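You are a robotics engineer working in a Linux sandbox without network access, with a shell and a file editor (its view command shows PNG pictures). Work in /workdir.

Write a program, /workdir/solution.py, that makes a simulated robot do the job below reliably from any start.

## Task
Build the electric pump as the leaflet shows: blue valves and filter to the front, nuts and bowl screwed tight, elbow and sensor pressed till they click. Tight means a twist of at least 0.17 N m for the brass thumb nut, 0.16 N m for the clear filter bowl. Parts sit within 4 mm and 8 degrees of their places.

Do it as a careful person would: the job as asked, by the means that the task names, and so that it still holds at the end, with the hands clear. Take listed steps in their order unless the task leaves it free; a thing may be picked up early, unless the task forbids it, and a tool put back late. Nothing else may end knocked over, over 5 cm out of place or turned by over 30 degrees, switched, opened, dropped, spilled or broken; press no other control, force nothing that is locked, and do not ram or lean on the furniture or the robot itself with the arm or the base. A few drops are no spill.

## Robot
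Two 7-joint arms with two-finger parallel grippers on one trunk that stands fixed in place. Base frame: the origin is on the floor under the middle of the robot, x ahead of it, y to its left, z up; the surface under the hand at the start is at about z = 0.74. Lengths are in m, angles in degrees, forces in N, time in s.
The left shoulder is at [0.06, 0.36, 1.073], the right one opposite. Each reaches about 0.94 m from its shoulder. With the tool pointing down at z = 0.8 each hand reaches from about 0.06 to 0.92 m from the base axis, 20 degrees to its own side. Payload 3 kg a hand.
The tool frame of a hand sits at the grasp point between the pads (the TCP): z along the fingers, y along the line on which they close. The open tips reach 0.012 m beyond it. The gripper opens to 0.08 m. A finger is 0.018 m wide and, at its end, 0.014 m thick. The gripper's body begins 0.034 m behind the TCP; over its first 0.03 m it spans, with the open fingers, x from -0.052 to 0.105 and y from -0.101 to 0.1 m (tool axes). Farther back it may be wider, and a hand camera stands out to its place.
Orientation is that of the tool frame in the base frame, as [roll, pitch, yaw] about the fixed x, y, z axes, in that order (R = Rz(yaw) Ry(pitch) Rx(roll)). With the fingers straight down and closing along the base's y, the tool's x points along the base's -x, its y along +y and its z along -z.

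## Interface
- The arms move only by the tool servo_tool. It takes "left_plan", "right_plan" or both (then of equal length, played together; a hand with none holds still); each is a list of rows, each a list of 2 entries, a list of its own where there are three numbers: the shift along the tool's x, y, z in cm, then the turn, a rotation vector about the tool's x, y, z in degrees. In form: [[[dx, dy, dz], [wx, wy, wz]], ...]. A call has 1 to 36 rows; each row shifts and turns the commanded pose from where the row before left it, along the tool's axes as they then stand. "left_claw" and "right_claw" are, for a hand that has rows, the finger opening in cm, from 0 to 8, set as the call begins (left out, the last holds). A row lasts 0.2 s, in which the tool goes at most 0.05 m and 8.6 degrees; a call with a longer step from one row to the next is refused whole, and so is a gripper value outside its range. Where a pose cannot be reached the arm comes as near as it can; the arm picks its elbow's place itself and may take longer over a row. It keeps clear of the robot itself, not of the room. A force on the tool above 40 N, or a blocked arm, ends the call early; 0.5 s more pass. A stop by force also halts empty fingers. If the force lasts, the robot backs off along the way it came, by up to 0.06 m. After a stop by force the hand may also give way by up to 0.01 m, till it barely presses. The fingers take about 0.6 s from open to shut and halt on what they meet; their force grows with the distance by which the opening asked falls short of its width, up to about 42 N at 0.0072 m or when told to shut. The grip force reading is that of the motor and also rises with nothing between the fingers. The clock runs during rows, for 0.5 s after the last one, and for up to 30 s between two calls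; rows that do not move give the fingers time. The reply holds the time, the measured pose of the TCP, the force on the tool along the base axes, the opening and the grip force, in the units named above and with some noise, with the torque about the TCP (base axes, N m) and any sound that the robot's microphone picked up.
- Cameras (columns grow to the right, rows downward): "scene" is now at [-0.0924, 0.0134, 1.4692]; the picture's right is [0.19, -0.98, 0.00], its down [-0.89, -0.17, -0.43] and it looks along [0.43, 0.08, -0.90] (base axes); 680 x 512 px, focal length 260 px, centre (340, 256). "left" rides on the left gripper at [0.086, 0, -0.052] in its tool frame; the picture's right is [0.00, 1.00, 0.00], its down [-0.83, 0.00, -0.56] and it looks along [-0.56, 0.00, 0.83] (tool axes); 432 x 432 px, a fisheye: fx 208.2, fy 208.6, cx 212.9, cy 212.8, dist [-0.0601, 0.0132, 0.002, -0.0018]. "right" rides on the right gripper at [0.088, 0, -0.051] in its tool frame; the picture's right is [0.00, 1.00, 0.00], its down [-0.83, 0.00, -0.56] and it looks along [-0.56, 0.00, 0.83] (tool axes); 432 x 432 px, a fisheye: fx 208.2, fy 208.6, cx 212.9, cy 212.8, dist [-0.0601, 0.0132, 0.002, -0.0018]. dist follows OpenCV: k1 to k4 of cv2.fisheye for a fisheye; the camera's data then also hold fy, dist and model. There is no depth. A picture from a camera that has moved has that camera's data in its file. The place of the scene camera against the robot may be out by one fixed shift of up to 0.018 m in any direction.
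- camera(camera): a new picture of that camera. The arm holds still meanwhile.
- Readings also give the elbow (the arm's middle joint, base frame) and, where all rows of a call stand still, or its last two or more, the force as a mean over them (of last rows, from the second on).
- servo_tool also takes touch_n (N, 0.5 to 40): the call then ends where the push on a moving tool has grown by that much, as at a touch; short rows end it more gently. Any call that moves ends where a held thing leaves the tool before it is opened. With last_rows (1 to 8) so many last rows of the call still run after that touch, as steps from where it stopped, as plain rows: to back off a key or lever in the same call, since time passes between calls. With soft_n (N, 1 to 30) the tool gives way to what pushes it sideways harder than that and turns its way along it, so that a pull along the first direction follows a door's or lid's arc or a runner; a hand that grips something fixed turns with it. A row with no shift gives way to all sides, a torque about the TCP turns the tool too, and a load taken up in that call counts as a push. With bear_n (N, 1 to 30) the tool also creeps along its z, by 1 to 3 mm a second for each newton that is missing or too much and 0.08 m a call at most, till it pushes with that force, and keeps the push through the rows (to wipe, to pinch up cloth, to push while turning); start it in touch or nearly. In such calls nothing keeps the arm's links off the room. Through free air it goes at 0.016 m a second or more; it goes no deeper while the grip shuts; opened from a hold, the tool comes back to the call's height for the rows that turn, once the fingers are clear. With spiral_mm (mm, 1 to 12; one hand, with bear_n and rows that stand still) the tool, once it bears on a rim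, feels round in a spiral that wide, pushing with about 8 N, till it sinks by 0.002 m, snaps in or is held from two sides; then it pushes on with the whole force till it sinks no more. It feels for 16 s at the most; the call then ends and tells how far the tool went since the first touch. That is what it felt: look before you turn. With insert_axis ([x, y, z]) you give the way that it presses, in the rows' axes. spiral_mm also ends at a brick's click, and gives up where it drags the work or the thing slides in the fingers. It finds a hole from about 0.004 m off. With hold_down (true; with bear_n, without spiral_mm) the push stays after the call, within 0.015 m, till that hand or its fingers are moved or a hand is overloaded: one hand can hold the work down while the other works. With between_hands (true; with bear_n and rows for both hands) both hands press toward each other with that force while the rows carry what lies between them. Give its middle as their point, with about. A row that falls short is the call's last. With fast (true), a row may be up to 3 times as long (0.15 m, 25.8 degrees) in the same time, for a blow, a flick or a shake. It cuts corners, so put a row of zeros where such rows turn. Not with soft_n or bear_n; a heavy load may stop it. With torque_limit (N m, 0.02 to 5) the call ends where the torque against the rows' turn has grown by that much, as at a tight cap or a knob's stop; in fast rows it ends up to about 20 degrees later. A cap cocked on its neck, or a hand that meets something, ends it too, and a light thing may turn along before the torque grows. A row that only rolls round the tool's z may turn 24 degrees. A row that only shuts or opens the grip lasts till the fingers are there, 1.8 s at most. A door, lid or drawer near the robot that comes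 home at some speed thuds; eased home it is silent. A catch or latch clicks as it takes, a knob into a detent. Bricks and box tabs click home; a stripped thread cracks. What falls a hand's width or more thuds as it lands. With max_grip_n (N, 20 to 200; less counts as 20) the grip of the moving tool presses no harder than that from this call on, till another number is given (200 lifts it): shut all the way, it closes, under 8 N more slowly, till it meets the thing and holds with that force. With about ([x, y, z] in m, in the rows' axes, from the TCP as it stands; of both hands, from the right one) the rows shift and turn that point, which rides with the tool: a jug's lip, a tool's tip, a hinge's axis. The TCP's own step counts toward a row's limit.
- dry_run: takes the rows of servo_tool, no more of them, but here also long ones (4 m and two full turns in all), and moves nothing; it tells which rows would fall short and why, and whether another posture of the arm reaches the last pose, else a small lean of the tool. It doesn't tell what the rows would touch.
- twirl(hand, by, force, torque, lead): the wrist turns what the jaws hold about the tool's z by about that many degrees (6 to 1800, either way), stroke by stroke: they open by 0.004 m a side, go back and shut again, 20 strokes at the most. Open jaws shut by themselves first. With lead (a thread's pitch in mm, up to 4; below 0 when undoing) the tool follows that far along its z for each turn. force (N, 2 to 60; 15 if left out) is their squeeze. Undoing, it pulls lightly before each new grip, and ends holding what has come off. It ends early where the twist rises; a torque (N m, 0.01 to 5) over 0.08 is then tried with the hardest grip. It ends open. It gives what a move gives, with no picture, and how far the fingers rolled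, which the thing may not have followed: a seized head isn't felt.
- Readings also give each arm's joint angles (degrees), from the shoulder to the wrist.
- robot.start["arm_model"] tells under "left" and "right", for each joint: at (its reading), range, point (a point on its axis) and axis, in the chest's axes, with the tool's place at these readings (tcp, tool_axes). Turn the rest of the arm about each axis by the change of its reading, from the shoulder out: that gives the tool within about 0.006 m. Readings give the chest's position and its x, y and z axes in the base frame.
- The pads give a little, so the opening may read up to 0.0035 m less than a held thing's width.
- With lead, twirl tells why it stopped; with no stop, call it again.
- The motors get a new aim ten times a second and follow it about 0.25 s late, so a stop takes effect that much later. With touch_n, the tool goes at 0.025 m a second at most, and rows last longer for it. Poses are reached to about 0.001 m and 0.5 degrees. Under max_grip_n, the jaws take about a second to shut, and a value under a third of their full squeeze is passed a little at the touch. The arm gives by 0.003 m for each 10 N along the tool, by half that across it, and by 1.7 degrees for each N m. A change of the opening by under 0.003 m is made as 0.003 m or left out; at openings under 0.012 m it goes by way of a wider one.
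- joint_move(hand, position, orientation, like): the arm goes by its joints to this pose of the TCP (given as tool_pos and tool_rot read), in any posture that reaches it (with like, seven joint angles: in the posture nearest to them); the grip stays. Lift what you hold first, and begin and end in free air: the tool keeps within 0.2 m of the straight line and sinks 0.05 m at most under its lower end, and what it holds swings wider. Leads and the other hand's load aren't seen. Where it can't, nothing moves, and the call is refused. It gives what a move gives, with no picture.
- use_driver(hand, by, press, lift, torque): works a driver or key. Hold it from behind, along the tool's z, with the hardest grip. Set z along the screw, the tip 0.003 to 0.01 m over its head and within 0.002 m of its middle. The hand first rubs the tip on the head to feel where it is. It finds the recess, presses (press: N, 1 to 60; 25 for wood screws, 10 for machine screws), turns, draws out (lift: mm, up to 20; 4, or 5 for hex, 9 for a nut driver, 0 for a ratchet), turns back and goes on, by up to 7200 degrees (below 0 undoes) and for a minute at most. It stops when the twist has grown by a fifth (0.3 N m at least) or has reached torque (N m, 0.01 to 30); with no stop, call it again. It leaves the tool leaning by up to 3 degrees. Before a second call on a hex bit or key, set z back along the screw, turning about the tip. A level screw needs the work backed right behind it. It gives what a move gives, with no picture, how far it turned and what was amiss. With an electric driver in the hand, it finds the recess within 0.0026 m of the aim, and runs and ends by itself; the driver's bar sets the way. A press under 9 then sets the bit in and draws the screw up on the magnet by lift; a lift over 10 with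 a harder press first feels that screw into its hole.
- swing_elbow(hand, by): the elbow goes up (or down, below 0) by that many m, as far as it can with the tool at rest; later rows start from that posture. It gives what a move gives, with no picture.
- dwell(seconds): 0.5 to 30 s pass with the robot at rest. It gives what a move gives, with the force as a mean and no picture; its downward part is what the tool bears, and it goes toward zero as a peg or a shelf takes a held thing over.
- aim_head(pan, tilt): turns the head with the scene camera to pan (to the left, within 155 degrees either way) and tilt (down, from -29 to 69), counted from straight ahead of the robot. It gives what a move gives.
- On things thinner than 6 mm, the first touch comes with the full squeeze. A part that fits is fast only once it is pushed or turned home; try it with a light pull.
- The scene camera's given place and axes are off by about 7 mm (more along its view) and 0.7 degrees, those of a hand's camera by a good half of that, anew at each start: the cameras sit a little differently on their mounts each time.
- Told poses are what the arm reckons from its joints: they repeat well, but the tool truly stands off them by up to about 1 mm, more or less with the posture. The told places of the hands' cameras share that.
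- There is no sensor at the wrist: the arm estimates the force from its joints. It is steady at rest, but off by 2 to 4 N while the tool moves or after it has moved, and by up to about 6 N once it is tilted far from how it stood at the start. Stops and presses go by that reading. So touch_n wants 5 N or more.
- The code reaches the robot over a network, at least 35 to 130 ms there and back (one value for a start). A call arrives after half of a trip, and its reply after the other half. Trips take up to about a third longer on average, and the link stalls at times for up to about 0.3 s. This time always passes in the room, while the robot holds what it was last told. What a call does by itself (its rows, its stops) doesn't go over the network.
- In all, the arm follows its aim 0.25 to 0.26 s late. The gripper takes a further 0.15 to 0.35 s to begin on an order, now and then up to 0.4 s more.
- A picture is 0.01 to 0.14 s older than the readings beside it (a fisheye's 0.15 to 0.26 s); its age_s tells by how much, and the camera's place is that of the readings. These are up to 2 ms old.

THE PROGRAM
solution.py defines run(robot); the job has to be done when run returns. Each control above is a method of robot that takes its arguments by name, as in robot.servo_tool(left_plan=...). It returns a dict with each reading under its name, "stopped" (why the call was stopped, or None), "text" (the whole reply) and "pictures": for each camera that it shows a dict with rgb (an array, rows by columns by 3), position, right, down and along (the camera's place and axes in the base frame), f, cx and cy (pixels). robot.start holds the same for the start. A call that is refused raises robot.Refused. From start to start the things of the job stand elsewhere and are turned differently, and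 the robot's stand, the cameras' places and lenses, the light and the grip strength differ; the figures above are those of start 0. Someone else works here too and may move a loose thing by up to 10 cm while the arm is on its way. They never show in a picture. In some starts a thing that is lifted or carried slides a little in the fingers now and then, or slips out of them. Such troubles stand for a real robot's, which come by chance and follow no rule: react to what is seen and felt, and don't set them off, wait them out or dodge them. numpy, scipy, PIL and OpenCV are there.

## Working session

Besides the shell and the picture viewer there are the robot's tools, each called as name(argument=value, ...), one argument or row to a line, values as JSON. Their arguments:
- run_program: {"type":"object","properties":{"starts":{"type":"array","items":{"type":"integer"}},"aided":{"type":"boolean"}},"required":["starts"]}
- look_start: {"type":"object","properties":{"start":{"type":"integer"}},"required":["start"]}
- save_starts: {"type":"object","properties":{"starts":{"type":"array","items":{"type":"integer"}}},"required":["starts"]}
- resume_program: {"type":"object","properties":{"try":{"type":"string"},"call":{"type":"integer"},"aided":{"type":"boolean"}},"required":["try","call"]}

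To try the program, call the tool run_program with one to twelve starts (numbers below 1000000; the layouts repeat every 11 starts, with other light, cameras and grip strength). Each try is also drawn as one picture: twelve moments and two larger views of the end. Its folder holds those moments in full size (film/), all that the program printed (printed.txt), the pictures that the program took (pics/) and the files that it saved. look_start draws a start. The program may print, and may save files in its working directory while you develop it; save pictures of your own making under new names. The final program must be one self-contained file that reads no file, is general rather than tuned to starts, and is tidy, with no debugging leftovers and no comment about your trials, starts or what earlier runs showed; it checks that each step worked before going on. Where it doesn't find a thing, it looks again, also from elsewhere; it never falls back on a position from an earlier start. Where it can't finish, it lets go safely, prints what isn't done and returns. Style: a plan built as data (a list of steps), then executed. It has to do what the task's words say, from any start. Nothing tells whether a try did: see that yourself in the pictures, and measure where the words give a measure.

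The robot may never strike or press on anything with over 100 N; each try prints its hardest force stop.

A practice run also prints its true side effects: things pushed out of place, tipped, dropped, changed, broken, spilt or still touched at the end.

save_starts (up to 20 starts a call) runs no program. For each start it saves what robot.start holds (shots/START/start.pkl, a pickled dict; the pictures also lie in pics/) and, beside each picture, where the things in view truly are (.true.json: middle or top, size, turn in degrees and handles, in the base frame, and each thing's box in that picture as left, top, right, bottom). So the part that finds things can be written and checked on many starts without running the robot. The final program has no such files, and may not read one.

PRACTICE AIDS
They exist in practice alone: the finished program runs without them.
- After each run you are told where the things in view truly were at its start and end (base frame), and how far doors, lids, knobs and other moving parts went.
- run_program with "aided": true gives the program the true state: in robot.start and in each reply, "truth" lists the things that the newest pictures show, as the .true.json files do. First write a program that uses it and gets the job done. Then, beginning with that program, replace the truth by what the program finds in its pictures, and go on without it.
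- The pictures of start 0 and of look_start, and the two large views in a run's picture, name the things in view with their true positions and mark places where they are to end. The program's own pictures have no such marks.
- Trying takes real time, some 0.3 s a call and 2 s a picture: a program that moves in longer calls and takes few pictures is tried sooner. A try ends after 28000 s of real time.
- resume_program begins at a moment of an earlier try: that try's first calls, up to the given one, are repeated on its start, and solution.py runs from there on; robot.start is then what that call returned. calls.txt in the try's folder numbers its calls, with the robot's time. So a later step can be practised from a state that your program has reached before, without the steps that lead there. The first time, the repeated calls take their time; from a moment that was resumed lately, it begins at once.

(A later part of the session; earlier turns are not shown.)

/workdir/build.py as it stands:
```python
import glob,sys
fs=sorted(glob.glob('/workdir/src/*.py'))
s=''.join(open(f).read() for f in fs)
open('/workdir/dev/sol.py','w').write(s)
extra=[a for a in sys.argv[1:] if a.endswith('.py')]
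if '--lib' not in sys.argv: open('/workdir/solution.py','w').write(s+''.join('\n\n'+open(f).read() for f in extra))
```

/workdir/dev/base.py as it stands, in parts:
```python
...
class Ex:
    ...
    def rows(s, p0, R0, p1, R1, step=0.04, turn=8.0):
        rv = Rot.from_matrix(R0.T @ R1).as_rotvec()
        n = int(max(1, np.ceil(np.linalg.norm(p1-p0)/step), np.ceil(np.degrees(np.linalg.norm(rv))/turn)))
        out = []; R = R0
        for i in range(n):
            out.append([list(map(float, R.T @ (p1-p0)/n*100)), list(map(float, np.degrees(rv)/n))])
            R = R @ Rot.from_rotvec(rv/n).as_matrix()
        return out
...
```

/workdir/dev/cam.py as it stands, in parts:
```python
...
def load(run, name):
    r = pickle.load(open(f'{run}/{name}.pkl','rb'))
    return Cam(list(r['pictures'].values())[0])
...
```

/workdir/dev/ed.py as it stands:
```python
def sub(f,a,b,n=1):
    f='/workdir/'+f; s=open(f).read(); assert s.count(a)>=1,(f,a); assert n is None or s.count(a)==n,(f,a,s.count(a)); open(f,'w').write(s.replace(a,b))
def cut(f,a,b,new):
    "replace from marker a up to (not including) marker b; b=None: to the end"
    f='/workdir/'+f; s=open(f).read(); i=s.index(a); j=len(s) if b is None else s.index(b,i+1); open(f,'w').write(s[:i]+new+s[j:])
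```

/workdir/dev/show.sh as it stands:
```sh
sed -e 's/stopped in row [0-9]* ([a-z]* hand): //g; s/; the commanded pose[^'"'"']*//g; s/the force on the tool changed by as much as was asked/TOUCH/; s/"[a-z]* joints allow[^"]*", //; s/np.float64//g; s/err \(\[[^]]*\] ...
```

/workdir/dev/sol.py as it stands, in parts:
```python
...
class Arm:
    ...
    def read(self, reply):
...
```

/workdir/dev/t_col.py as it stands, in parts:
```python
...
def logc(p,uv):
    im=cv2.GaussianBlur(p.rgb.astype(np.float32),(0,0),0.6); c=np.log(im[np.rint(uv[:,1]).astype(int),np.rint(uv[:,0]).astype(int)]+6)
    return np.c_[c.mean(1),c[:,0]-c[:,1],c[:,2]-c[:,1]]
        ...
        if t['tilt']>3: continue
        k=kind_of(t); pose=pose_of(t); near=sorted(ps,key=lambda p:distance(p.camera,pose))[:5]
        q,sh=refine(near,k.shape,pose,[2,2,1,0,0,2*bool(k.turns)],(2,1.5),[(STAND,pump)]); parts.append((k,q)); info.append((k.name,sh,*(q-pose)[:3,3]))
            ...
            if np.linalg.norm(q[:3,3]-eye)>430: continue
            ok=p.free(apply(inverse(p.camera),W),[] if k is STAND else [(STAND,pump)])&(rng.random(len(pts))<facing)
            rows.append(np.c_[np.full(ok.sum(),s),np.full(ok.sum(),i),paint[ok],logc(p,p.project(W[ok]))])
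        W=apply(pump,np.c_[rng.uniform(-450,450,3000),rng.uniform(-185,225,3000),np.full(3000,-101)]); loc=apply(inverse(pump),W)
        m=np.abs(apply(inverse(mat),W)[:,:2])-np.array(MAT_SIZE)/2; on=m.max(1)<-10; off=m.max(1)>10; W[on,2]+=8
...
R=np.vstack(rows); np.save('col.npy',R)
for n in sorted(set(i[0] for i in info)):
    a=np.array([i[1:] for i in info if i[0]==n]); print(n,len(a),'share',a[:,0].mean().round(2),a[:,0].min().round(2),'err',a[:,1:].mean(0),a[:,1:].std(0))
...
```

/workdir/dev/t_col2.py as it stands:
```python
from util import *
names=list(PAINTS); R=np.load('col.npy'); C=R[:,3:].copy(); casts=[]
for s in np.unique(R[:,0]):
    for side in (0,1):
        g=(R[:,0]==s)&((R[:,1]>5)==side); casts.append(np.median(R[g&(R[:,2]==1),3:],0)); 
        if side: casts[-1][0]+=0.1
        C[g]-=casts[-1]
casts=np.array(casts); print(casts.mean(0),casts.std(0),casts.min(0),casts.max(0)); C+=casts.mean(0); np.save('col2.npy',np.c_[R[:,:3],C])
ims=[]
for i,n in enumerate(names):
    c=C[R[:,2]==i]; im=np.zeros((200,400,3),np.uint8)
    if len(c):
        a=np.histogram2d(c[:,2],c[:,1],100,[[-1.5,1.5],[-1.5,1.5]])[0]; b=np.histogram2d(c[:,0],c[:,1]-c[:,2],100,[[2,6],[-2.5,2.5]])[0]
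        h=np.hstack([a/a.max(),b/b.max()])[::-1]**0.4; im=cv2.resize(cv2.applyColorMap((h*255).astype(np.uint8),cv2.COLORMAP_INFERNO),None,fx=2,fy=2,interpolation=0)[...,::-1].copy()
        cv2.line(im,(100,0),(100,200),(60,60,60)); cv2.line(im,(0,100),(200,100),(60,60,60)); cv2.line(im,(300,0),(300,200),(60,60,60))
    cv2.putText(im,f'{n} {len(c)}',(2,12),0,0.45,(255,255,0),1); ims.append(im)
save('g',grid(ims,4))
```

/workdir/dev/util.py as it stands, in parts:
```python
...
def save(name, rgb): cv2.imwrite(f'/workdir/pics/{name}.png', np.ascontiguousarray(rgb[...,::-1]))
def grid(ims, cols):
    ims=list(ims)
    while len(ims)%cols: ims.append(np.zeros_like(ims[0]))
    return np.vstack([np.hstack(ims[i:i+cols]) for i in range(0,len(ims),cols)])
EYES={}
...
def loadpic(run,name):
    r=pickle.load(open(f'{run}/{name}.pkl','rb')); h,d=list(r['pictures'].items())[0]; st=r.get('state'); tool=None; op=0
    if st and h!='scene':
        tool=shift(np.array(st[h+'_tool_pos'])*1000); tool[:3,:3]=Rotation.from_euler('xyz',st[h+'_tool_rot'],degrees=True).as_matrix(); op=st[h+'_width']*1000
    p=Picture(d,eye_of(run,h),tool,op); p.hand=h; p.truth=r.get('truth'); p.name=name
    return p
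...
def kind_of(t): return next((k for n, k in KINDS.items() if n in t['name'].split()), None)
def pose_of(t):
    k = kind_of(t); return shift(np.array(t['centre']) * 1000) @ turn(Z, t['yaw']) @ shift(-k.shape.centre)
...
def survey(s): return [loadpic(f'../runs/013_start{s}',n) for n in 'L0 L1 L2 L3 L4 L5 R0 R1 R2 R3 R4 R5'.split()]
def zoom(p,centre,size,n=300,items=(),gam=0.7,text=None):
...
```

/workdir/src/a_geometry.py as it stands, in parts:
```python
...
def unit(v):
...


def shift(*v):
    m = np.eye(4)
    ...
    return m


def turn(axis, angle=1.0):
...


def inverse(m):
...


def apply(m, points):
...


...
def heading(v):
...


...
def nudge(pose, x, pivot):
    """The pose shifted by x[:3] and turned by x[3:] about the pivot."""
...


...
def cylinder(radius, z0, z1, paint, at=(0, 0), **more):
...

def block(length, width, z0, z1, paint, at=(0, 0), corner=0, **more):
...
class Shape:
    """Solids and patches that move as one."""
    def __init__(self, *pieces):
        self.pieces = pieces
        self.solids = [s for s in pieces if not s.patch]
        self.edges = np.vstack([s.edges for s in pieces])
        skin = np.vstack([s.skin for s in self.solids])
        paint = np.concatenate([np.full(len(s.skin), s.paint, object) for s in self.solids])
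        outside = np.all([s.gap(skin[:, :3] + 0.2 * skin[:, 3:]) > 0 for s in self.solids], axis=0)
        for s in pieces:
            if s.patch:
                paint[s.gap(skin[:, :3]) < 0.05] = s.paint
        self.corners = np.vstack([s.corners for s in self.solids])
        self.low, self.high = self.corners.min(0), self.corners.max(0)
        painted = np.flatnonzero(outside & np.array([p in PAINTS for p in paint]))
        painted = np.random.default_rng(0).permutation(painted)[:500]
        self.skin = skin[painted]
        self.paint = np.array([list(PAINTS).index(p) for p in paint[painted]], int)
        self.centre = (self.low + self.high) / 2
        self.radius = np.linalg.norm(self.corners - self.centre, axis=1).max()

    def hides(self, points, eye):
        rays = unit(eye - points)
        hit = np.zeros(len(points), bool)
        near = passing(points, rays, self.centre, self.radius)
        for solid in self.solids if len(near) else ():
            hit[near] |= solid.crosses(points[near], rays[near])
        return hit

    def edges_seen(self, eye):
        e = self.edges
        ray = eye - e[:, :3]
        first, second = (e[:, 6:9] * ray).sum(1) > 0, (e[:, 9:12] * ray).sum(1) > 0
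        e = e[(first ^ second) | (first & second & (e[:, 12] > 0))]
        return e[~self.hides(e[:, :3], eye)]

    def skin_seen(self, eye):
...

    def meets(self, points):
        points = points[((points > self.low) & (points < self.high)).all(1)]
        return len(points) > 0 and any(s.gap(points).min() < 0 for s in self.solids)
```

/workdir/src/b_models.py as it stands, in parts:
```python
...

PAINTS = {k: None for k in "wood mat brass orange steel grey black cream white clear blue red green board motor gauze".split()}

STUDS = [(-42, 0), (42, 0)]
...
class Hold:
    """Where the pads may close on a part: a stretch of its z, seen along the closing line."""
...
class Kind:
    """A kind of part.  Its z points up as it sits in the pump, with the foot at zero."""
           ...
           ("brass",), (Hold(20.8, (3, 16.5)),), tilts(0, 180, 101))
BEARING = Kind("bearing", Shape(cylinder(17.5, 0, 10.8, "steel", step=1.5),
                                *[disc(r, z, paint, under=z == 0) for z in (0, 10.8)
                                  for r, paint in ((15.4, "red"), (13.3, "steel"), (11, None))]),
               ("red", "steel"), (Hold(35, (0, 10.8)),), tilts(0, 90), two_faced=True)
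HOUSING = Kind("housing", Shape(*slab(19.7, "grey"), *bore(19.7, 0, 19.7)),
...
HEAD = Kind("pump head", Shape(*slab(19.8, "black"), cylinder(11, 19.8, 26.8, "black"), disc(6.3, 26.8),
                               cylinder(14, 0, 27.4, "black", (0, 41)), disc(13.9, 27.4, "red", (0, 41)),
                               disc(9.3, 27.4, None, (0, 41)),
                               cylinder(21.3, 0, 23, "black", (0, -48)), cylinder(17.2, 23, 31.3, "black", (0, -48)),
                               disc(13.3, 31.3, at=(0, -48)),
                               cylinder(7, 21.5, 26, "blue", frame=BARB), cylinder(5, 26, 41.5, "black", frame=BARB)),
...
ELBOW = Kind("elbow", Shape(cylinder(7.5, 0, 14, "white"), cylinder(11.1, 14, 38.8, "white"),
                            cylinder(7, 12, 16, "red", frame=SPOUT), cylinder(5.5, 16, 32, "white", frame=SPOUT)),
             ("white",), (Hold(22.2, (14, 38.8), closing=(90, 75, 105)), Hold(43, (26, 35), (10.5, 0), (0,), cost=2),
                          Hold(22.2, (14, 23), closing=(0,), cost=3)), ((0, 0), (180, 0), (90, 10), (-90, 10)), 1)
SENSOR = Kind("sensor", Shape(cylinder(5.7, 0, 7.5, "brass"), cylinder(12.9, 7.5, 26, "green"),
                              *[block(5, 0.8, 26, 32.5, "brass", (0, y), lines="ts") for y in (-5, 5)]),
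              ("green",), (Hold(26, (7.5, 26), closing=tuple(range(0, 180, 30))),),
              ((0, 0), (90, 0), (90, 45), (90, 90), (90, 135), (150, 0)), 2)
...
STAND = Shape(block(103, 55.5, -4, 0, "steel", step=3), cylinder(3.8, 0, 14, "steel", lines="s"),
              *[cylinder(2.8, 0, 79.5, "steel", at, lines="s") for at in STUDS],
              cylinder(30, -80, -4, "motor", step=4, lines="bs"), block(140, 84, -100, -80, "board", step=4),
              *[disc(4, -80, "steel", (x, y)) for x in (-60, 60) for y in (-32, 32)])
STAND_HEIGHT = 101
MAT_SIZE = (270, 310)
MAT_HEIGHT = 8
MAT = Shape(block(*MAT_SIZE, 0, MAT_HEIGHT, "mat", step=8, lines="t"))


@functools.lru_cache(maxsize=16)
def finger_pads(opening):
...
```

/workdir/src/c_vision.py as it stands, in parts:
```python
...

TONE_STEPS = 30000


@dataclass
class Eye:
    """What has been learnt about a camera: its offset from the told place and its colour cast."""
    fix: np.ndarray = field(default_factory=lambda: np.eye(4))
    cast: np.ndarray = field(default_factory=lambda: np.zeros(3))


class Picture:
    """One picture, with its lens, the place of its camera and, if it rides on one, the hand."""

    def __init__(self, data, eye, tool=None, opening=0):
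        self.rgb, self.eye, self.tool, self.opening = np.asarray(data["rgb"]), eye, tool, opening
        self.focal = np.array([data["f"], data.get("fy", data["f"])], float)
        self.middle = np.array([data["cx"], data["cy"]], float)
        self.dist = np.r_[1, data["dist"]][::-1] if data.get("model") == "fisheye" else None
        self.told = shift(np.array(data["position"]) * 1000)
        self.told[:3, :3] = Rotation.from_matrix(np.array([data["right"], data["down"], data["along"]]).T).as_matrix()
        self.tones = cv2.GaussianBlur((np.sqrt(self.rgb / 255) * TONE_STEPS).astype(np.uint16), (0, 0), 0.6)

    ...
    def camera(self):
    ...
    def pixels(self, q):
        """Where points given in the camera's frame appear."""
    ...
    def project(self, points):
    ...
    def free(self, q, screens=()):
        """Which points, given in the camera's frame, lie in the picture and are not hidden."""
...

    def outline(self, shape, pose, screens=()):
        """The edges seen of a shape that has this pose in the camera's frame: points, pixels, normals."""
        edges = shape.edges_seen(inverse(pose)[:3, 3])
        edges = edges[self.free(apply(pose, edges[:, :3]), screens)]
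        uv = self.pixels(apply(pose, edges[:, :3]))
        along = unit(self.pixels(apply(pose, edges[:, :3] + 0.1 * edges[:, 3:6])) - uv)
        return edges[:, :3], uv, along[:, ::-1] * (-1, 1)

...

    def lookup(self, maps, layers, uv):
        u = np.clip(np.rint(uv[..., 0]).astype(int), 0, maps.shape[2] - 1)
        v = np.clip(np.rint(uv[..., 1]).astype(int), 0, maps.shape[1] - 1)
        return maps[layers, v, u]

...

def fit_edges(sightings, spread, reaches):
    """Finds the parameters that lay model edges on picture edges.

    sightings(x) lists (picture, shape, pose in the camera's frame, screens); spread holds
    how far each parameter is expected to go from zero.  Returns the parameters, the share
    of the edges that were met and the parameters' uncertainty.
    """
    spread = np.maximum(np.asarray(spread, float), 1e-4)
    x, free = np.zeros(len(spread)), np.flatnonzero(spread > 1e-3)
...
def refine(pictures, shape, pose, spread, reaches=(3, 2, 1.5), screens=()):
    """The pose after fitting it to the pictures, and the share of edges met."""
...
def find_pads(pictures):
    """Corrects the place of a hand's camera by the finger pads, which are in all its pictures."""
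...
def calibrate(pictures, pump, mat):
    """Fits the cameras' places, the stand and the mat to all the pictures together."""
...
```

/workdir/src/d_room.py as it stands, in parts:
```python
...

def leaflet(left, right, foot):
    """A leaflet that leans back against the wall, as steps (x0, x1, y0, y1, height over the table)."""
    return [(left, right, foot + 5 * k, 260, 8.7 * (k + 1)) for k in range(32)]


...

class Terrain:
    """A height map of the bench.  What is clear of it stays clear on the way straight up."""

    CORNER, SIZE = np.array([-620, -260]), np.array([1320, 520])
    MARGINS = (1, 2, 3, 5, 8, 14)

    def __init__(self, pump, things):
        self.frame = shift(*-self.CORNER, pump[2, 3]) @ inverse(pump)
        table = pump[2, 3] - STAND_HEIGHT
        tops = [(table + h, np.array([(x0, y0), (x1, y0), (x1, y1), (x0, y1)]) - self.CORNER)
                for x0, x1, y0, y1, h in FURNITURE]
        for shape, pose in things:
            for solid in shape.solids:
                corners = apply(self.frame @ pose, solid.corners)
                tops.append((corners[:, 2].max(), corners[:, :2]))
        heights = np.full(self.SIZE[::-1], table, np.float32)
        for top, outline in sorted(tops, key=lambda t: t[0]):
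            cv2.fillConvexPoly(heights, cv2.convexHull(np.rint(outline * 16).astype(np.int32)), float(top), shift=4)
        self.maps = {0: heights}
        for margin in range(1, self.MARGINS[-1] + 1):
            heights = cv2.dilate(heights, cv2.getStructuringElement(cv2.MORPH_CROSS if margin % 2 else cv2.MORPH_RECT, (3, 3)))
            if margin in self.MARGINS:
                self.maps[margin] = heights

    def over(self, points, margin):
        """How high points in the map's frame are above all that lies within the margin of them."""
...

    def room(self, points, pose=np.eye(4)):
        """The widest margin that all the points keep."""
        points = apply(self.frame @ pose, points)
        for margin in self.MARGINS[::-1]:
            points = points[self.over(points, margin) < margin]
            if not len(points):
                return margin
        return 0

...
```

View /workdir/pics/g.png

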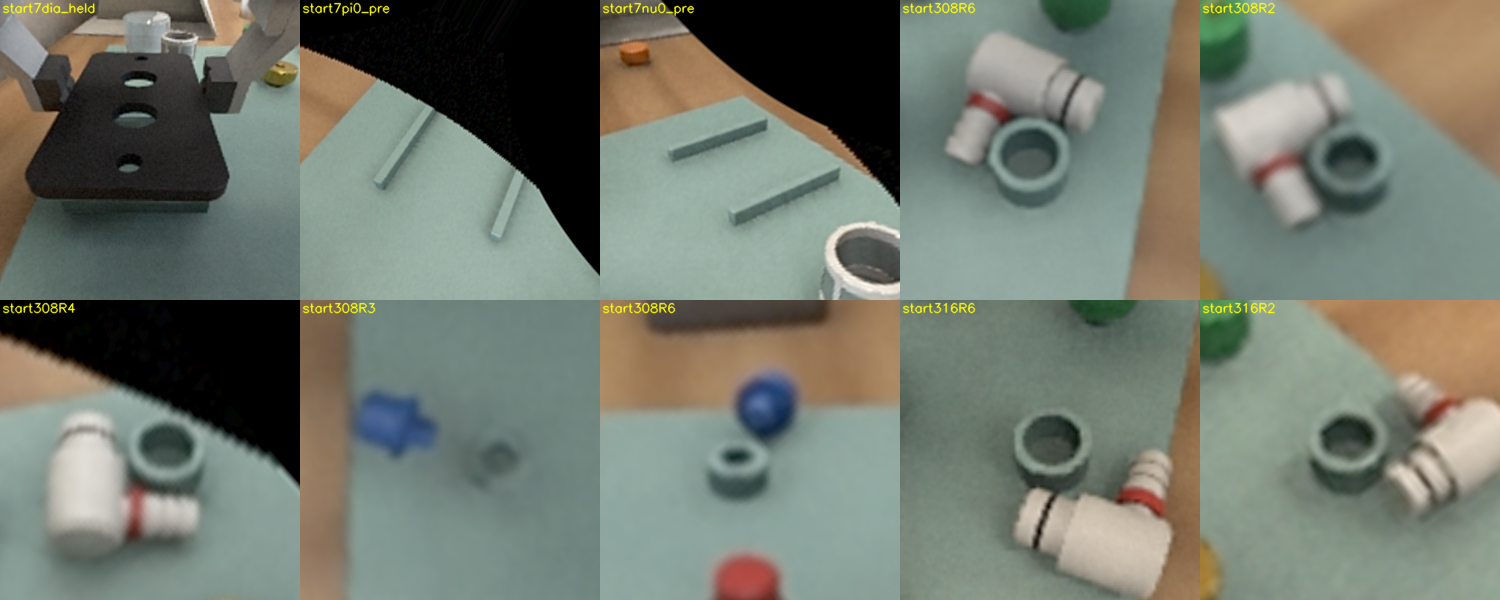

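```bash
cd /workdir; python3 - <<'E'
import sys; sys.path.insert(0,'dev')
from ed import *
sub('src/b_models.py','''MAT = Shape(block(*MAT_SIZE, 0, MAT_HEIGHT, "mat", step=8, lines="t"))''','''CUPS = [(7, 8, (x, -120)) for x in (-100, -45, 10, 65)] + [(11.5, 15, (100, -60)), (9, 8, (100, 5))]
MAT = Shape(block(*MAT_SIZE, 0, MAT_HEIGHT, "mat", step=8, lines="t"),
            *[cylinder(r, MAT_HEIGHT, MAT_HEIGHT + h, None, at, lines="") for r, h, at in CUPS],
            *[block(4, 50, MAT_HEIGHT, MAT_HEIGHT + 8, None, (x, 110), lines="") for x in (-90, -30)])''')
E
python3 build.py --lib; cd dev; cat > v1.py <<'E'
from util import *
run='../runs/013_start318'; cal=pickle.load(open('cal/318.pk','rb')); pump,mat=cal['pump'],cal['mat']; ims=[]
L=lambda n:loadpic(run,n)
for k,tag,cup,seat in ((SENSOR,'sen',(100,5,9),(0,0,41)),(ELBOW,'elb',(100,-60,9.5),(0,41,34))):
    P=mat@shift(cup); ps=[L(tag+'_pre'),L('R6'),L('R2')]
    P,sh=refine(ps,k.shape,P,[2,2,3,0,0,3],screens=[(MAT,mat)]); print(tag,(inverse(mat)@P)[:3,3],sh)
    ims.append(zoom(ps[0],apply(P,k.shape.centre),70,330,[(k.shape,P)]))
    h=L(tag+'_held'); Q=shift(0,0,25)@P; ims.append(zoom(h,apply(Q,k.shape.centre),70,330,[(k.shape,Q)])); ims.append(zoom(L(tag+'_over'),apply(L(tag+'_over').tool@inverse(h.tool)@Q,k.shape.centre),70,330))
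    ps=[L(n) for n in ('end0','end1','end2',tag+'_after')]; H,sh=refine(ps,HEAD.shape,pump@shift(0,0,20),[2,2,2,0,0,1]); print('head',(inverse(pump)@H)[:3,3],sh)
    S,sh=refine(ps,k.shape,pump@shift(seat),[2,2,3,0,0,3],screens=[(HEAD.shape,H)]); print((inverse(H)@S)[:3,3],sh)
    ims+=[zoom(p,apply(S,k.shape.centre),70,330,[(k.shape,S)]) for p in ps[2:]]
    print([ (t['size'],t['foot_top_z']) for t in pickle.load(open(run+'/T.pkl','rb')) if kind_of(t) is k])
rails=Shape(*[block(4, 50, MAT_HEIGHT, MAT_HEIGHT + 8, None, (x, 110)) for x in (-90, -30)])
p=loadpic('../runs/011_start7','nu0_pre'); m7=pickle.load(open('cal/315.pk','rb'))['mat']; m7=refine([p],MAT,m7,[5,5,0,0,0,2],(8,5,3))[0]
ims+=[zoom(p,apply(m7,(-60,110,10)),120,330,[(rails,m7)])]
save('g',grid(ims,6))
E
python3 v1.py
```

```text
sen [99.04  4.16 10.38] 0.7952325214197034
head [ 0.53 -0.64 21.39] 0.543814321321486
[ 0.05 -0.24 21.22] 0.7442884109460826
[([0.026, 0.026, 0.028], [0.749, 0.776])]
elb [ 99.2  -60.58  10.1 ] 0.7662657259539016
head [ 0.52 -0.62 21.42] 0.556506234425124
[-0.16 40.22 14.33] 0.8033806741257373
[([0.043, 0.022, 0.04], [0.749, 0.789])]
```

View /workdir/pics/g.png

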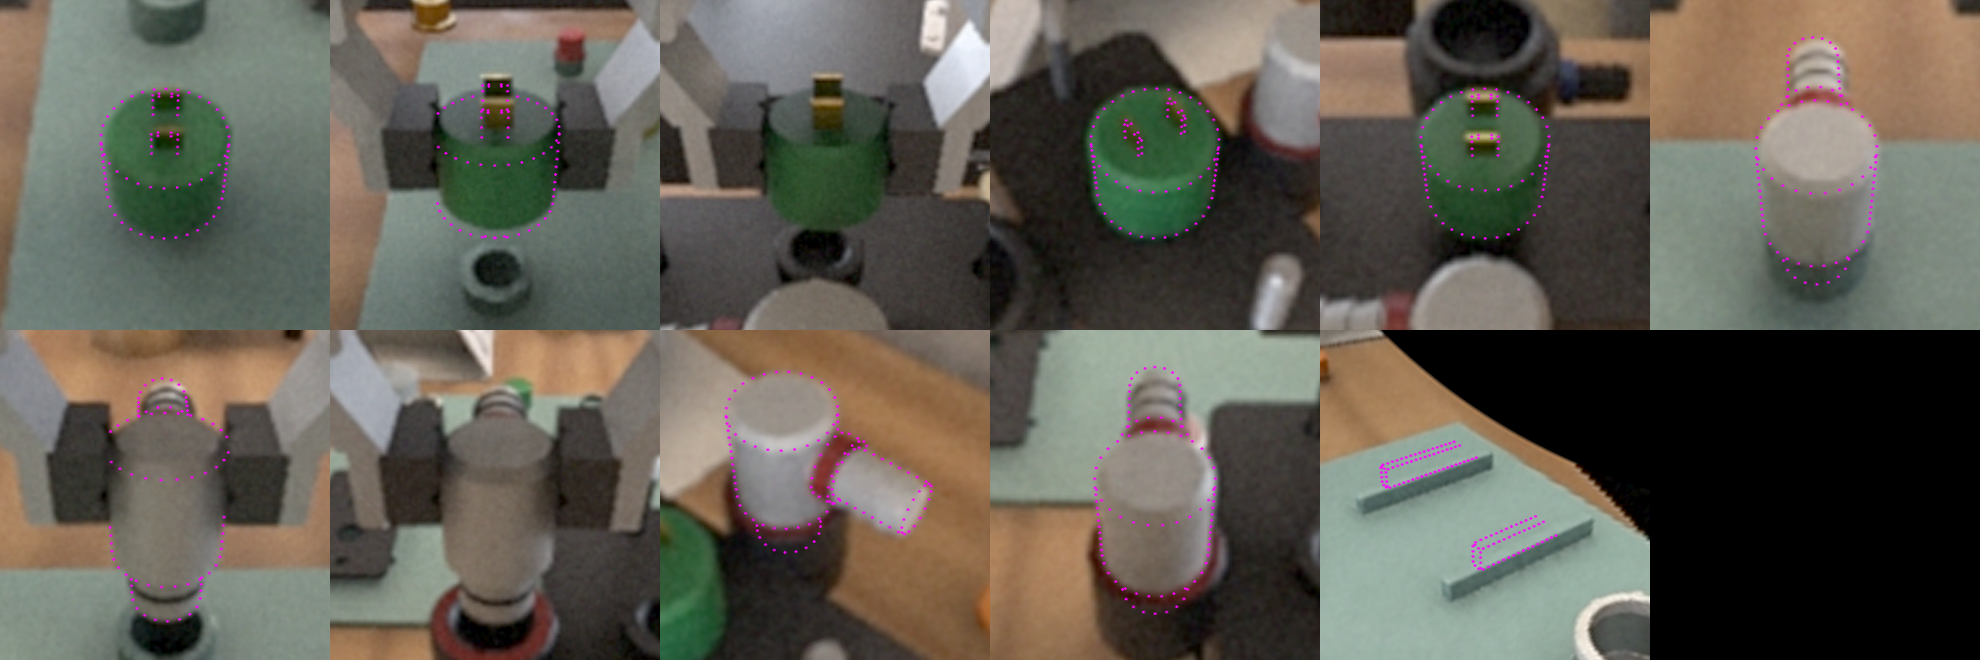

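```bash
cd /workdir; python3 - <<'E'
import sys; sys.path.insert(0,'dev')
from ed import *
sub('src/b_models.py','block(4, 50, MAT_HEIGHT','block(4, 60, MAT_HEIGHT')
cut('src/b_models.py','SENSOR = Kind(','              ("green",)','''SENSOR = Kind("sensor", Shape(cylinder(5.7, 0, 8, "brass"), cylinder(12.9, 8, 27.5, "green"),
                              *[block(5, 0.8, 27.5, 34, "brass", (0, y), lines="ts") for y in (-5, 5)]),
''')
sub('src/b_models.py','Hold(26, (7.5, 26)','Hold(26, (8, 27.5)')
sub('src/b_models.py','cylinder(17.5, 0, 10.8, "steel", step=1.5)','cylinder(17.5, 0, 10.8, "chrome", step=1.5)')
sub('src/b_models.py','((15.4, "red"), (13.3, "steel"), (11, None))','((15.4, "seal"), (13.3, "chrome"), (11, None))')
sub('src/b_models.py','("red", "steel")','("seal", "chrome")')
sub('src/b_models.py','board motor gauze"','board motor gauze chrome seal paper"')
sub('src/b_models.py','@functools.lru_cache(maxsize=16)','''LEAFLET = Shape(block(428, 303, -2, 0, "paper", (0, 151.5), frame=turn(X, 60), step=8, lines="t"))


@functools.lru_cache(maxsize=16)''')
sub('dev/t_col.py','''        W=apply(pump,np.c_[rng''','''        if s%11 in (2,3,4,5,6,7,8) and i<6:
            q=pump@shift(-279,56,-101); W=apply(q,LEAFLET.skin_seen(apply(inverse(q),eye))[0]); ok=p.free(apply(inverse(p.camera),W),[(STAND,pump)])
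            rows.append(np.c_[np.full(ok.sum(),s),np.full(ok.sum(),i),np.full(ok.sum(),names.index('paper')),logc(p,p.project(W[ok]))])
        W=apply(pump,np.c_[rng''')
sub('dev/t_col.py','[] if k is STAND else [(STAND,pump)])','[] if k is STAND else [(STAND,pump),(MAT,mat)])')
sub('dev/t_col.py','k=kind_of(t); pose=pose_of(t);','k=kind_of(t); pose=shift(0.6,-0.8,3.7*(k is SENSOR))@pose_of(t);')
cut('dev/t_col.py','for n in sorted(set(',None,'')
E
python3 build.py --lib; cd dev; python3 t_col.py; python3 t_col2.py; cat > t_col3.py <<'E'
from util import *
from ed import *
names=list(PAINTS); R=np.load('col2.npy'); out=[]
for i,n in enumerate(names):
    c=R[R[:,2]==i,3:]; m=np.median(c,0); S=np.cov(c.T)
    if n=='motor': c=c[c[:,1]<0]
    for _ in range(30):
        d=((c-m)@np.linalg.inv(S)*(c-m)).sum(1); w=(4+3)/(4+d); m=w@c/w.sum(); S=((c-m).T*w)@(c-m)/len(c)
    S=S+np.diag([0.15**2,0.015**2,0.015**2]); sd=np.sqrt(np.diag(S)); cr=(S/np.outer(sd,sd))[[0,0,1],[1,2,2]]
    f=lambda v,k:'('+', '.join(('%.'+str(k)+'f')%x for x in v)+')'
    out.append(f'    "{n}": ({f(m,2)}, {f(sd,3)}, {f(cr,1)}),')
print('\n'.join(out))
s=open('../src/b_models.py').read(); a=s.index('# ----',0)
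cut('src/b_models.py','PAINTS = {','STUDS = ','PAINTS = {\n'+'\n'.join(out)+'\n}\n\n')
E
python3 t_col3.py
```

```text
[ 4.87 -0.16 -0.12] [0.17 0.04 0.03] [ 4.59 -0.27 -0.17] [ 5.18 -0.11 -0.06]
    "wood": ((4.42, 0.36, -0.47), (0.238, 0.036, 0.056), (-0.3, 0.3, -0.6)),
    "mat": ((4.80, -0.16, -0.12), (0.191, 0.019, 0.017), (0.0, -0.0, 0.1)),
    "brass": ((4.52, 0.23, -0.77), (0.380, 0.112, 0.223), (-0.4, 0.5, -0.8)),
    "orange": ((4.46, 0.59, -0.73), (0.278, 0.090, 0.179), (-0.3, 0.4, -0.8)),
    "steel": ((4.65, 0.09, -0.10), (0.240, 0.029, 0.033), (-0.2, 0.3, -0.5)),
    "grey": ((4.52, 0.05, -0.06), (0.231, 0.033, 0.032), (-0.3, 0.3, -0.6)),
    "black": ((3.59, 0.06, -0.08), (0.252, 0.059, 0.040), (-0.3, 0.1, -0.0)),
    "cream": ((4.91, 0.14, -0.29), (0.270, 0.034, 0.039), (-0.4, 0.4, -0.5)),
    "white": ((5.01, 0.04, -0.10), (0.287, 0.049, 0.027), (0.4, 0.3, -0.0)),
    "clear": ((4.82, -0.03, -0.07), (0.227, 0.036, 0.030), (0.4, 0.4, -0.0)),
    "blue": ((4.32, -0.28, 0.30), (0.315, 0.086, 0.128), (0.6, -0.3, -0.7)),
    "red": ((4.29, 0.65, -0.14), (0.325, 0.259, 0.036), (-0.3, 0.4, -0.2)),
    "green": ((4.23, -0.59, -0.53), (0.278, 0.137, 0.112), (0.5, 0.2, 0.7)),
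    "board": ((4.59, 0.19, -0.31), (0.281, 0.039, 0.053), (-0.4, 0.3, -0.7)),
    "motor": ((3.96, -0.19, 0.12), (0.260, 0.088, 0.076), (-0.1, 0.4, -0.8)),
    "gauze": ((4.49, -0.07, -0.12), (0.236, 0.038, 0.029), (0.4, 0.3, 0.3)),
    "chrome": ((4.52, 0.29, -0.19), (0.323, 0.091, 0.118), (-0.4, 0.7, -0.6)),
    "seal": ((4.69, 0.31, -0.11), (0.252, 0.081, 0.045), (-0.6, 0.6, -0.7)),
    "paper": ((4.94, 0.09, -0.13), (0.261, 0.027, 0.035), (-0.3, 0.4, -0.5)),
```

```bash
cd /workdir; python3 - <<'E'
import sys; sys.path.insert(0,'dev')
from ed import *
cut('src/a_geometry.py','        painted = np.flatnonzero(outside','    def hides(','''        shuffled = np.random.default_rng(0).permutation
        painted = shuffled(np.flatnonzero(outside & np.array([p in PAINTS for p in paint])))[:400]
        self.skin = skin[painted]
        self.paint = np.array([list(PAINTS).index(p) for p in paint[painted]], int)
        self.few_edges = shuffled(self.edges)[:400]
        self.centre = (self.low + self.high) / 2
        self.radius = np.linalg.norm(self.corners - self.centre, axis=1).max()

''')
cut('src/a_geometry.py','    def edges_seen(','    def meets(','''    def edges_seen(self, eye, few=False):
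        e = self.few_edges if few else self.edges
        ray = eye - e[:, :3]
        first, second = (e[:, 6:9] * ray).sum(1) > 0, (e[:, 9:12] * ray).sum(1) > 0
        e = e[(first ^ second) | (first & second & (e[:, 12] > 0))]
        return e[~self.hides(e[:, :3], eye)]

    def skin_seen(self, eye):
        """Points seen on the skin, their paints and how squarely they face the eye."""
        facing = (unit(eye - self.skin[:, :3]) * self.skin[:, 3:]).sum(1)
        keep = np.flatnonzero(facing > 0.15)
        keep = keep[~self.hides(self.skin[keep, :3], eye)]
        return self.skin[keep, :3], self.paint[keep], facing[keep]

    def halo(self, eye, width):
        """Points that are seen just outside the outline."""
        e = self.few_edges
        ray = unit(eye - e[:, :3])
        rim = np.flatnonzero(((e[:, 6:9] * ray).sum(1) > 0) ^ ((e[:, 9:12] * ray).sum(1) > 0))
        across = unit(np.cross(e[rim, 3:6], ray[rim]))
        points = e[rim, :3] + width * across * np.sign((across * (e[rim, 6:9] + e[rim, 9:12])).sum(1, keepdims=True))
        return points[~self.hides(points - 2 * self.radius * ray[rim], eye)]

''')
sub('src/c_vision.py','''    def outline(self, shape, pose, screens=()):''','''    def outline(self, shape, pose, screens=(), few=False):''')
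sub('src/c_vision.py','shape.edges_seen(inverse(pose)[:3, 3])','shape.edges_seen(inverse(pose)[:3, 3], few)')
sub('src/c_vision.py','TONE_STEPS = 30000\n','''TONE_STEPS = 30000
COLOUR_LOW, COLOUR_STEP, COLOUR_CELLS = np.array([2.0, -1.2, -1.8]), np.array([0.2, 0.025, 0.025]), (19, 110, 110)


@functools.cache
def paint_table():
    """For each paint and each colour, how far the colour speaks for the paint, from -1 to 1."""
    colours = (COLOUR_LOW + COLOUR_STEP * np.indices(COLOUR_CELLS).reshape(3, -1).T).astype(np.float32)
    densities = []
    for mean, spread, (a, b, c) in PAINTS.values():
        root = np.linalg.cholesky(np.outer(spread, spread) * [[1, a, b], [a, 1, c], [b, c, 1]])
        far = np.square((colours - mean) @ np.linalg.inv(root).T).sum(1)
        densities.append((0.075 / root.diagonal().prod() * (1 + far / 4) ** -3.5).astype(np.float32))
    shares = np.array([BACKGROUND.get(paint, 0.015) for paint in PAINTS], np.float32)
    return np.clip(np.log(densities / (shares @ densities + 0.002)) / 3, -1, 1).astype(np.float16)
''')
cut('src/c_vision.py','    def lookup(','def fit_edges(','''    def colours(self):
        """Lightness, redness and blueness of each pixel."""
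        c = np.log(cv2.GaussianBlur(self.rgb.astype(np.float32), (0, 0), 0.6) + 6)
        return np.stack([c.mean(2), c[..., 0] - c[..., 1], c[..., 2] - c[..., 1]], 2)

    @functools.cached_property
    def colour_cells(self):
        cells = np.rint((self.colours() - self.eye.cast - COLOUR_LOW) / COLOUR_STEP).astype(int)
        return np.ravel_multi_index(np.moveaxis(cells, 2, 0), COLOUR_CELLS, mode="clip").astype(np.int32)

    def index(self, uv):
        height, width = self.rgb.shape[:2]
        uv = (uv + 0.5).astype(int)
        return np.clip(uv[..., 1], 0, height - 1), np.clip(uv[..., 0], 0, width - 1)

    def line_match(self, uv, normals):
        layers = np.rint(np.arctan2(normals[:, 1], normals[:, 0]) / (np.pi / 8)).astype(int) % 8
        return self.lines[(layers, *self.index(uv))] / 255

    def paint_match(self, uv, paints):
        return paint_table()[paints, self.colour_cells[self.index(uv)]].astype(np.float32)

    def match(self, shape, pose, offsets, screens):
        """How well the picture shows the shape at the pose moved by each offset, and how much that counts."""
        local = inverse(self.camera) @ pose
        eye = inverse(local)[:3, 3]
        pixel = np.linalg.norm(eye - shape.centre) / self.focal[0]
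        moves = (offsets @ self.camera[:3, :3])[:, None].astype(np.float32)

        def shown(points):
            return self.pixels(apply(local, points).astype(np.float32) + moves)

        skin, paints, facing = shape.skin_seen(eye)
        halo = shape.halo(eye, 1.5 + 1.5 * pixel)
        free = self.free(apply(local, np.vstack([skin, halo])), screens)
        halo, weights = halo[free[len(skin):]][:50], facing * free[:len(skin)]
        edges, _, normals = self.outline(shape, local, screens, few=True)
        if min(len(edges), len(halo), weights.sum()) < 4:
            return np.zeros(len(offsets)), 0
        use = np.flatnonzero(weights)[:90]
        inside = self.paint_match(shown(skin[use]), paints[use]) @ weights[use] / weights[use].sum()
        outside = np.maximum(self.paint_match(shown(halo), np.bincount(paints).argmax()), 0).mean(1)
        lines = self.line_match(shown(edges[:110]), normals[:110]).mean(1)
        return 0.7 * lines + 0.4 * inside - 0.3 * outside, weights.sum() / facing.sum() / pixel


''')
sub('src/c_vision.py','''        self.focal = np.array([data["f"], data.get("fy", data["f"])], float)
        self.middle = np.array([data["cx"], data["cy"]], float)
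        self.dist = np.r_[1, data["dist"]][::-1] if''','''        self.focal = np.float32([data["f"], data.get("fy", data["f"])])
        self.middle = np.float32([data["cx"], data["cy"]])
        self.dist = np.float32([1, *data["dist"]])[::-1] if''')
sub('src/b_models.py','STUDS = ','BACKGROUND = {"wood": 0.4, "mat": 0.25, "paper": 0.06}\n\nSTUDS = ')
sub('src/b_models.py','@functools.lru_cache(maxsize=16)','''LEAFLET_ROOM = Shape(*[block(440, 204 - 5 * k, 0, 8.7 * (k + 1), None, (0, 98 + 2.5 * k), step=200) for k in range(32)])


@functools.lru_cache(maxsize=16)''')
sub('src/b_models.py','lines="t"))\n\n\nLEAFLET_ROOM','lines="t"))\nLEAFLET_ROOM')
sub('src/b_models.py','lines="") for x in (-90, -30)])\n\n\nLEAFLET','lines="") for x in (-90, -30)])\nLEAFLET')
cut('src/d_room.py','def leaflet(left','class Terrain','''# The walls and the place of the other kit, in the pump's frame.
FURNITURE = Shape(block(1400, 40, -STAND_HEIGHT, 900, None, (0, 258), step=500),
                  block(40, 600, -STAND_HEIGHT, 900, None, (-615, 0), step=500),
                  block(200, 600, -STAND_HEIGHT, 30, None, (660, 100), step=500))
TABLE_FRONT = -195


''')
cut('src/d_room.py','        tops = [(table + h','            for solid in shape.solids','''        tops = []
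        for shape, pose in [(FURNITURE, pump)] + things:
''')
sub('src/d_room.py','    def room(self, points','''    def height(self, points):
        """The height of the map at the points."""
        points = apply(self.frame, points)
        return points[..., 2] - self.over(points, 0)

    def room(self, points''')
open('src/c_vision2.py','w').write('''

# ---------------------------------------------------------------- finding things

@dataclass(eq=False)
class Part:
    kind: Kind
    pose: np.ndarray
    score: float = 1

    @property
    def centre(self):
        return apply(self.pose, self.kind.shape.centre)

    @property
    def thing(self):
        return self.kind.shape, self.pose


def square(reach, step):
    """Level offsets on a grid."""
    line = np.arange(-int(reach / step), int(reach / step) + 1) * step
    return np.stack(np.meshgrid(line, line, [0.0]), -1).reshape(-1, 3)


def scan(pictures, shape, pose, offsets=np.zeros((1, 3)), screens=()):
    """The best score of a shape over some shifts of a pose, and the pose that has it."""
    scores, weights = zip(*[p.match(shape, pose, offsets, screens) for p in pictures])
    scores = np.dot(weights, scores) / (sum(weights) + 1e-6)
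    return scores.max(), shift(offsets[scores.argmax()]) @ pose


def locate(pictures, shape, pose, reach, yaws, screens=()):
    """The score and pose of a large thing that stands within reach of the pose."""
    turned = [nudge(pose, np.r_[0, 0, 0, 0, 0, yaw], pose[:3, 3]) for yaw in yaws]
    rough = sorted((scan(pictures, shape, p, square(reach, 5), screens) for p in turned), key=lambda r: -r[0])
    fitted = [refine(pictures, shape, p, [8, 8, 0, 0, 0, 3], (6, 4, 3, 2), screens)[0] for _, p in rough[:3]]
    return max((scan(pictures, shape, p, screens=screens) for p in fitted), key=lambda r: r[0])


def find_mat(picture):
    """The rough pose of the nearest green mat in a picture of the whole bench, or None."""
    cells = np.stack(np.meshgrid(np.arange(150, 1150, 5), np.arange(-700, 700, 5), [TABLE_HEIGHT]), -1)[:, :, 0]
    uv = picture.project(cells)
    lightness, redness, _ = np.moveaxis(picture.colours()[picture.index(uv)], 2, 0)
    seen = picture.inside(uv) & (lightness > np.median(lightness) - 0.3)
    green = np.uint8(seen & (redness < np.percentile(redness[seen], 3) + 0.06))
    green = cv2.morphologyEx(cv2.morphologyEx(green, cv2.MORPH_OPEN, np.ones((3, 3))), cv2.MORPH_CLOSE, np.ones((9, 9)))
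    count, labels = cv2.connectedComponents(green)
    boxes = [cv2.minAreaRect(np.float32(cells[labels == k][:, :2])) for k in range(1, count)]
    boxes = [box for box in boxes if np.abs(np.sort(box[1]) - MAT_SIZE).max() < 55]
    if not boxes:
        return None
    centre, _, angle = min(boxes, key=lambda box: np.hypot(*box[0]))
    return shift(*centre, TABLE_HEIGHT) @ turn(Z, (angle + 45) % 90 - 135)


def learn_cast(pictures, mat):
    """Takes a camera's colour cast from how it shows the mat."""
    points, seen = apply(mat, square(100, 8) + Z * MAT_HEIGHT), []
    for p in pictures:
        free = p.free(apply(inverse(p.camera), points))
        seen.append(p.colours()[p.index(p.project(points[free]))])
    seen = np.vstack(seen)
    if len(seen) > 100:
        pictures[0].eye.cast = np.median(seen, axis=0) - PAINTS["mat"][0]


def best_views(pictures, point, screens, count):
    seeing = [p for p in pictures if p.free(apply(inverse(p.camera), [point]), screens)[0]]
    return sorted(seeing, key=lambda p: np.linalg.norm(p.camera[:3, 3] - point))[:count]


@functools.cache
def resting_poses(kind, tilt, roll):
    """Poses of a part that rests so on the level z = 0, with its middle over the origin."""
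    flat = tilt % 180 == 0
    yaws = [0] if flat and not kind.turns else range(0, 360 // (kind.turns if flat else 1), 12 if kind.turns else 30)
    poses = [turn(Z, yaw) @ turn(X, tilt) @ turn(Z, roll) @ shift(-kind.shape.centre) for yaw in yaws]
    return [shift(0, 0, -apply(pose, kind.shape.corners)[:, 2].min()) @ pose for pose in poses]


def settle(views, kind, pose, screens):
    """The part fitted to the views: lying as the pose has it, unless it clearly lies otherwise."""
    shape = kind.shape
    level = refine(views, shape, pose, [3, 3, 0, 0, 0, 8], (4, 2.5, 1.5), screens)[0]
    free = refine(views, shape, level, [3, 3, 3, 10, 10, 8], (3, 2, 1.5), screens)[0]
    parts = [Part(kind, p, scan(views, shape, p, screens=screens)[0]) for p in (level, free)]
    return parts[int(parts[1].score > parts[0].score + 0.025)]


def identify(views, kind, place, levels, screens, reach=0):
    """The pose near the place that explains the views best as a part of this kind."""
    step = max(1.2 * np.linalg.norm(views[0].camera[:3, 3] - place) / views[0].focal[0], 0.05 * kind.shape.radius)
    reach = max(reach, 4 + 0.2 * kind.shape.radius)
    offsets, best = square(reach, max(step, reach / 9)), None
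    for rests, handicap in ((kind.rests[:1], 0), (kind.rests[1:], 0.02)):
        rough = [scan(views[:3], kind.shape, shift(*place[:2], level) @ pose, offsets, screens)
                 for level in levels for rest in rests for pose in resting_poses(kind, *rest)]
        for score, pose in sorted(rough, key=lambda r: -r[0])[:3]:
            if best is None or score > best.score - 0.15:
                part = settle(views, kind, pose, screens)
                part.score -= handicap
                best = max(best or part, part, key=lambda p: p.score)
        if best.score > PLAIN or best.score < HOPELESS:
            break
    return best


PLAIN, HOPELESS = 0.8, 0.15


def likely_places(pictures, kinds, cells, usable, screens):
    """For each kind, the cells round which the pictures show most of its paints, with their merits."""
    sights, places = {}, {}
    for height in (9, 20):
        points, sights[height] = cells[usable] + Z * height, []
        for p in pictures:
            q = apply(inverse(p.camera), points)
            far = np.linalg.norm(q, axis=1)
            near = np.flatnonzero(far < 480)
            near = near[p.free(q[near], screens)]
            sights[height].append((p, near, p.pixels(q[near]), (300 / far[near]) ** 3))
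    for kind in kinds:
        total, weight = np.zeros(usable.sum()), np.full(usable.sum(), 0.1)
        for p, near, uv, share in sights[9 if kind.shape.high[2] < 17 else 20]:
            total[near] += share * np.max([p.paint_match(uv, list(PAINTS).index(paint)) for paint in kind.paints], axis=0)
            weight[near] += share
        merit = np.zeros(usable.shape, np.float32)
        merit[usable] = np.maximum(total / weight + 0.2, 0)
        size = np.mean((kind.shape.high - kind.shape.low)[:2]) / 2 / CELL
        merit = cv2.GaussianBlur(merit, (0, 0), 0.65 * size) - 0.7 * cv2.GaussianBlur(merit, (0, 0), 1.5 * size)
        peaks = usable & (merit > 0.02) & (merit == cv2.dilate(merit, np.ones((2 * int(size) + 1,) * 2)))
        places[kind] = sorted(zip(merit[peaks], cells[peaks]), key=lambda peak: -peak[0])
    return places


CELL = 3
''')
sub('src/b_models.py','STAND_HEIGHT = 101','STAND_HEIGHT = 101\nTABLE_HEIGHT = 740')
E
python3 build.py --lib; cd dev; cat > t_find.py <<'E'
from util import *
import time
for s in range(308,319):
    S=loadpic(f'../runs/013_start{s}','S'); ps=survey(s); t=time.process_time()
    for e in EYES.values(): e.fix=np.eye(4)
    mat=find_mat(S); m0=mat
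    find_pads(ps[:6]); find_pads(ps[6:]); learn_cast(ps[:2],mat); learn_cast(ps[6:],mat); learn_cast([S],mat)
    sc,pump=locate(ps[:2],STAND,mat@shift(-240,-20,STAND_HEIGHT),110,range(-12,13,4)); t1=time.process_time()-t
    lf=[locate(v,LEAFLET,pump@shift(x,y,-STAND_HEIGHT),90,range(-18,19,3),[(STAND,pump)]) for v,x,y in ((ps[:2],-279,56),(ps[6:7],640,50))]
    sc2,mat=locate(ps[1:2]+ps[6:7],MAT,mat,40,(-4,-2,0,2,4),[(STAND,pump)])
    pump,mat=calibrate(ps,pump,mat); learn_cast(ps[:6],mat); learn_cast(ps[6:],mat)
    print(s,'mat0',(inverse(mat)@m0)[:2,3],'%.1f'%heading((inverse(mat)@m0)[:3,0]),'%.2f stand'%sc2,pump[:3,3],'%.2f %.2f'%(heading(pump[:3,0]),sc),'leaf',[(round(a,2),(inverse(pump)@b)[:2,3].round(),round(heading((inverse(pump)@b)[:3,0]))) for a,b in lf],'cpu %.1f %.1f'%(t1,time.process_time()-t))
    pickle.dump({'left':(ps[0].eye.fix,ps[0].eye.cast),'right':(ps[6].eye.fix,ps[6].eye.cast),'pump':pump,'mat':mat,'leaf':[b for a,b in lf]},open(f'cal/{s}.pk','wb'))
E
python3 t_find.py | sed 's/np.float64//g;s/array//g'; python3 - <<'E'
from util import *
for s in sorted(int(d) for d in __import__('os').listdir('../shots')):
    m=find_mat(Picture(pickle.load(open(f'../shots/{s}/start.pkl','rb'))['pictures']['scene'],Eye())); t=pickle.load(open(f'cal/{308+s%11}.pk','rb'))['mat']
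    print(s,None if m is None else np.r_[(inverse(t)@m)[:2,3],heading((inverse(t)@m)[:3,0])].round().astype(int),end=' ')
E
```

```text
308 mat0 [-1.46 -1.11] -0.0 0.72 stand [495.68 159.72 840.74] -89.96 0.71 leaf [((0.84), ([-280.,   57.]), 0), ((0.85), ([644.,  48.]), 0)] cpu 2.3 5.1
309 mat0 [-1.19 17.29] -0.2 0.69 stand [694.47 209.36 840.77] -89.96 0.72 leaf [((0.79), ([-290.,   44.]), 3), ((0.89), ([645.,  49.]), 0)] cpu 2.0 5.0
310 mat0 [ 0.53 26.46] 0.3 0.61 stand [744.2  110.39 841.47] -90.05 0.63 leaf [((0.68), ([-279.,   55.]), 0), ((0.84), ([645.,  47.]), 0)] cpu 2.0 5.0
311 mat0 [ 8.83 43.72] 0.0 0.67 stand [694.15 109.67 841.08] -89.92 0.71 leaf [((0.7), ([-288.,   43.]), 2), ((0.85), ([644.,  52.]), 0)] cpu 1.9 4.8
312 mat0 [-13.8   22.95] 1.7 0.66 stand [644.69 158.98 841.02] -89.89 0.73 leaf [((0.82), ([-274.,   48.]), 0), ((0.76), ([643.,  52.]), 0)] cpu 1.8 4.6
313 mat0 [12.36 18.11] -0.5 0.66 stand [694.19 109.45 840.75] -90.09 0.72 leaf [((0.86), ([-281.,   50.]), 0), ((0.88), ([645.,  48.]), 0)] cpu 1.4 3.7
314 mat0 [-10.99   4.36] 0.1 0.69 stand [595.39 159.74 840.68] -89.95 0.70 leaf [((0.81), ([-279.,   58.]), 0), ((0.89), ([645.,  51.]), 0)] cpu 1.6 4.5
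315 mat0 [-11.69  19.8 ] 1.1 0.65 stand [495.21 160.06 841.54] -89.88 0.69 leaf [((0.83), ([-274.,   51.]), 0), ((0.79), ([643.,  51.]), 0)] cpu 1.8 4.5
316 mat0 [ 1.   12.06] 0.1 0.66 stand [445.43 209.2  840.94] -90.12 0.69 leaf [((0.82), ([-283.,   56.]), 1), ((0.86), ([642.,  53.]), 0)] cpu 1.8 4.7
317 mat0 [ 8.45 12.13] -0.5 0.63 stand [694.7  109.95 840.48] -90.06 0.71 leaf [((0.76), ([-339.,  -10.]), 2), ((0.84), ([646.,  46.]), 0)] cpu 1.9 4.8
318 mat0 [-3.14 -5.23] 0.7 0.56 stand [495.54 159.67 840.87] -89.93 0.69 leaf [((0.76), ([-347.,   16.]), -9), ((0.74), ([642.,  51.]), 0)] cpu 1.8 4.7
0 [-16   9   0] 1 [6 2 0] 2 [21 13 -1] 3 [-6  4  0] 4 [-2  5  0] 5 [-3 11 -2] 6 [-1 -1  0] 7 [-4  2  1] 8 [-1 10  0] 9 [ 9 22 -1] 10 [2 5 1] 22 [-1 -9  0] 34 [-7 -3  1] 46 [11 -3  0] 58 [-14   4   0] 70 [-12  25   0] 82 [17 -2  0] 94 [-8 14  0] 106 [10  1 -1] 118 [-1  0  0] 130 [16 -3 -1] 142 [-18  -8   1] 155 [14 15  0] 167 [ 7 11  0] 179 [14 -6  0] 191 [-2 -5  0] 203 [11 48 -2] 215 [-8 -8  0] 227 [-6 16  0] 239 [-6  7  0] 251 [ 1  2 -1] 
```

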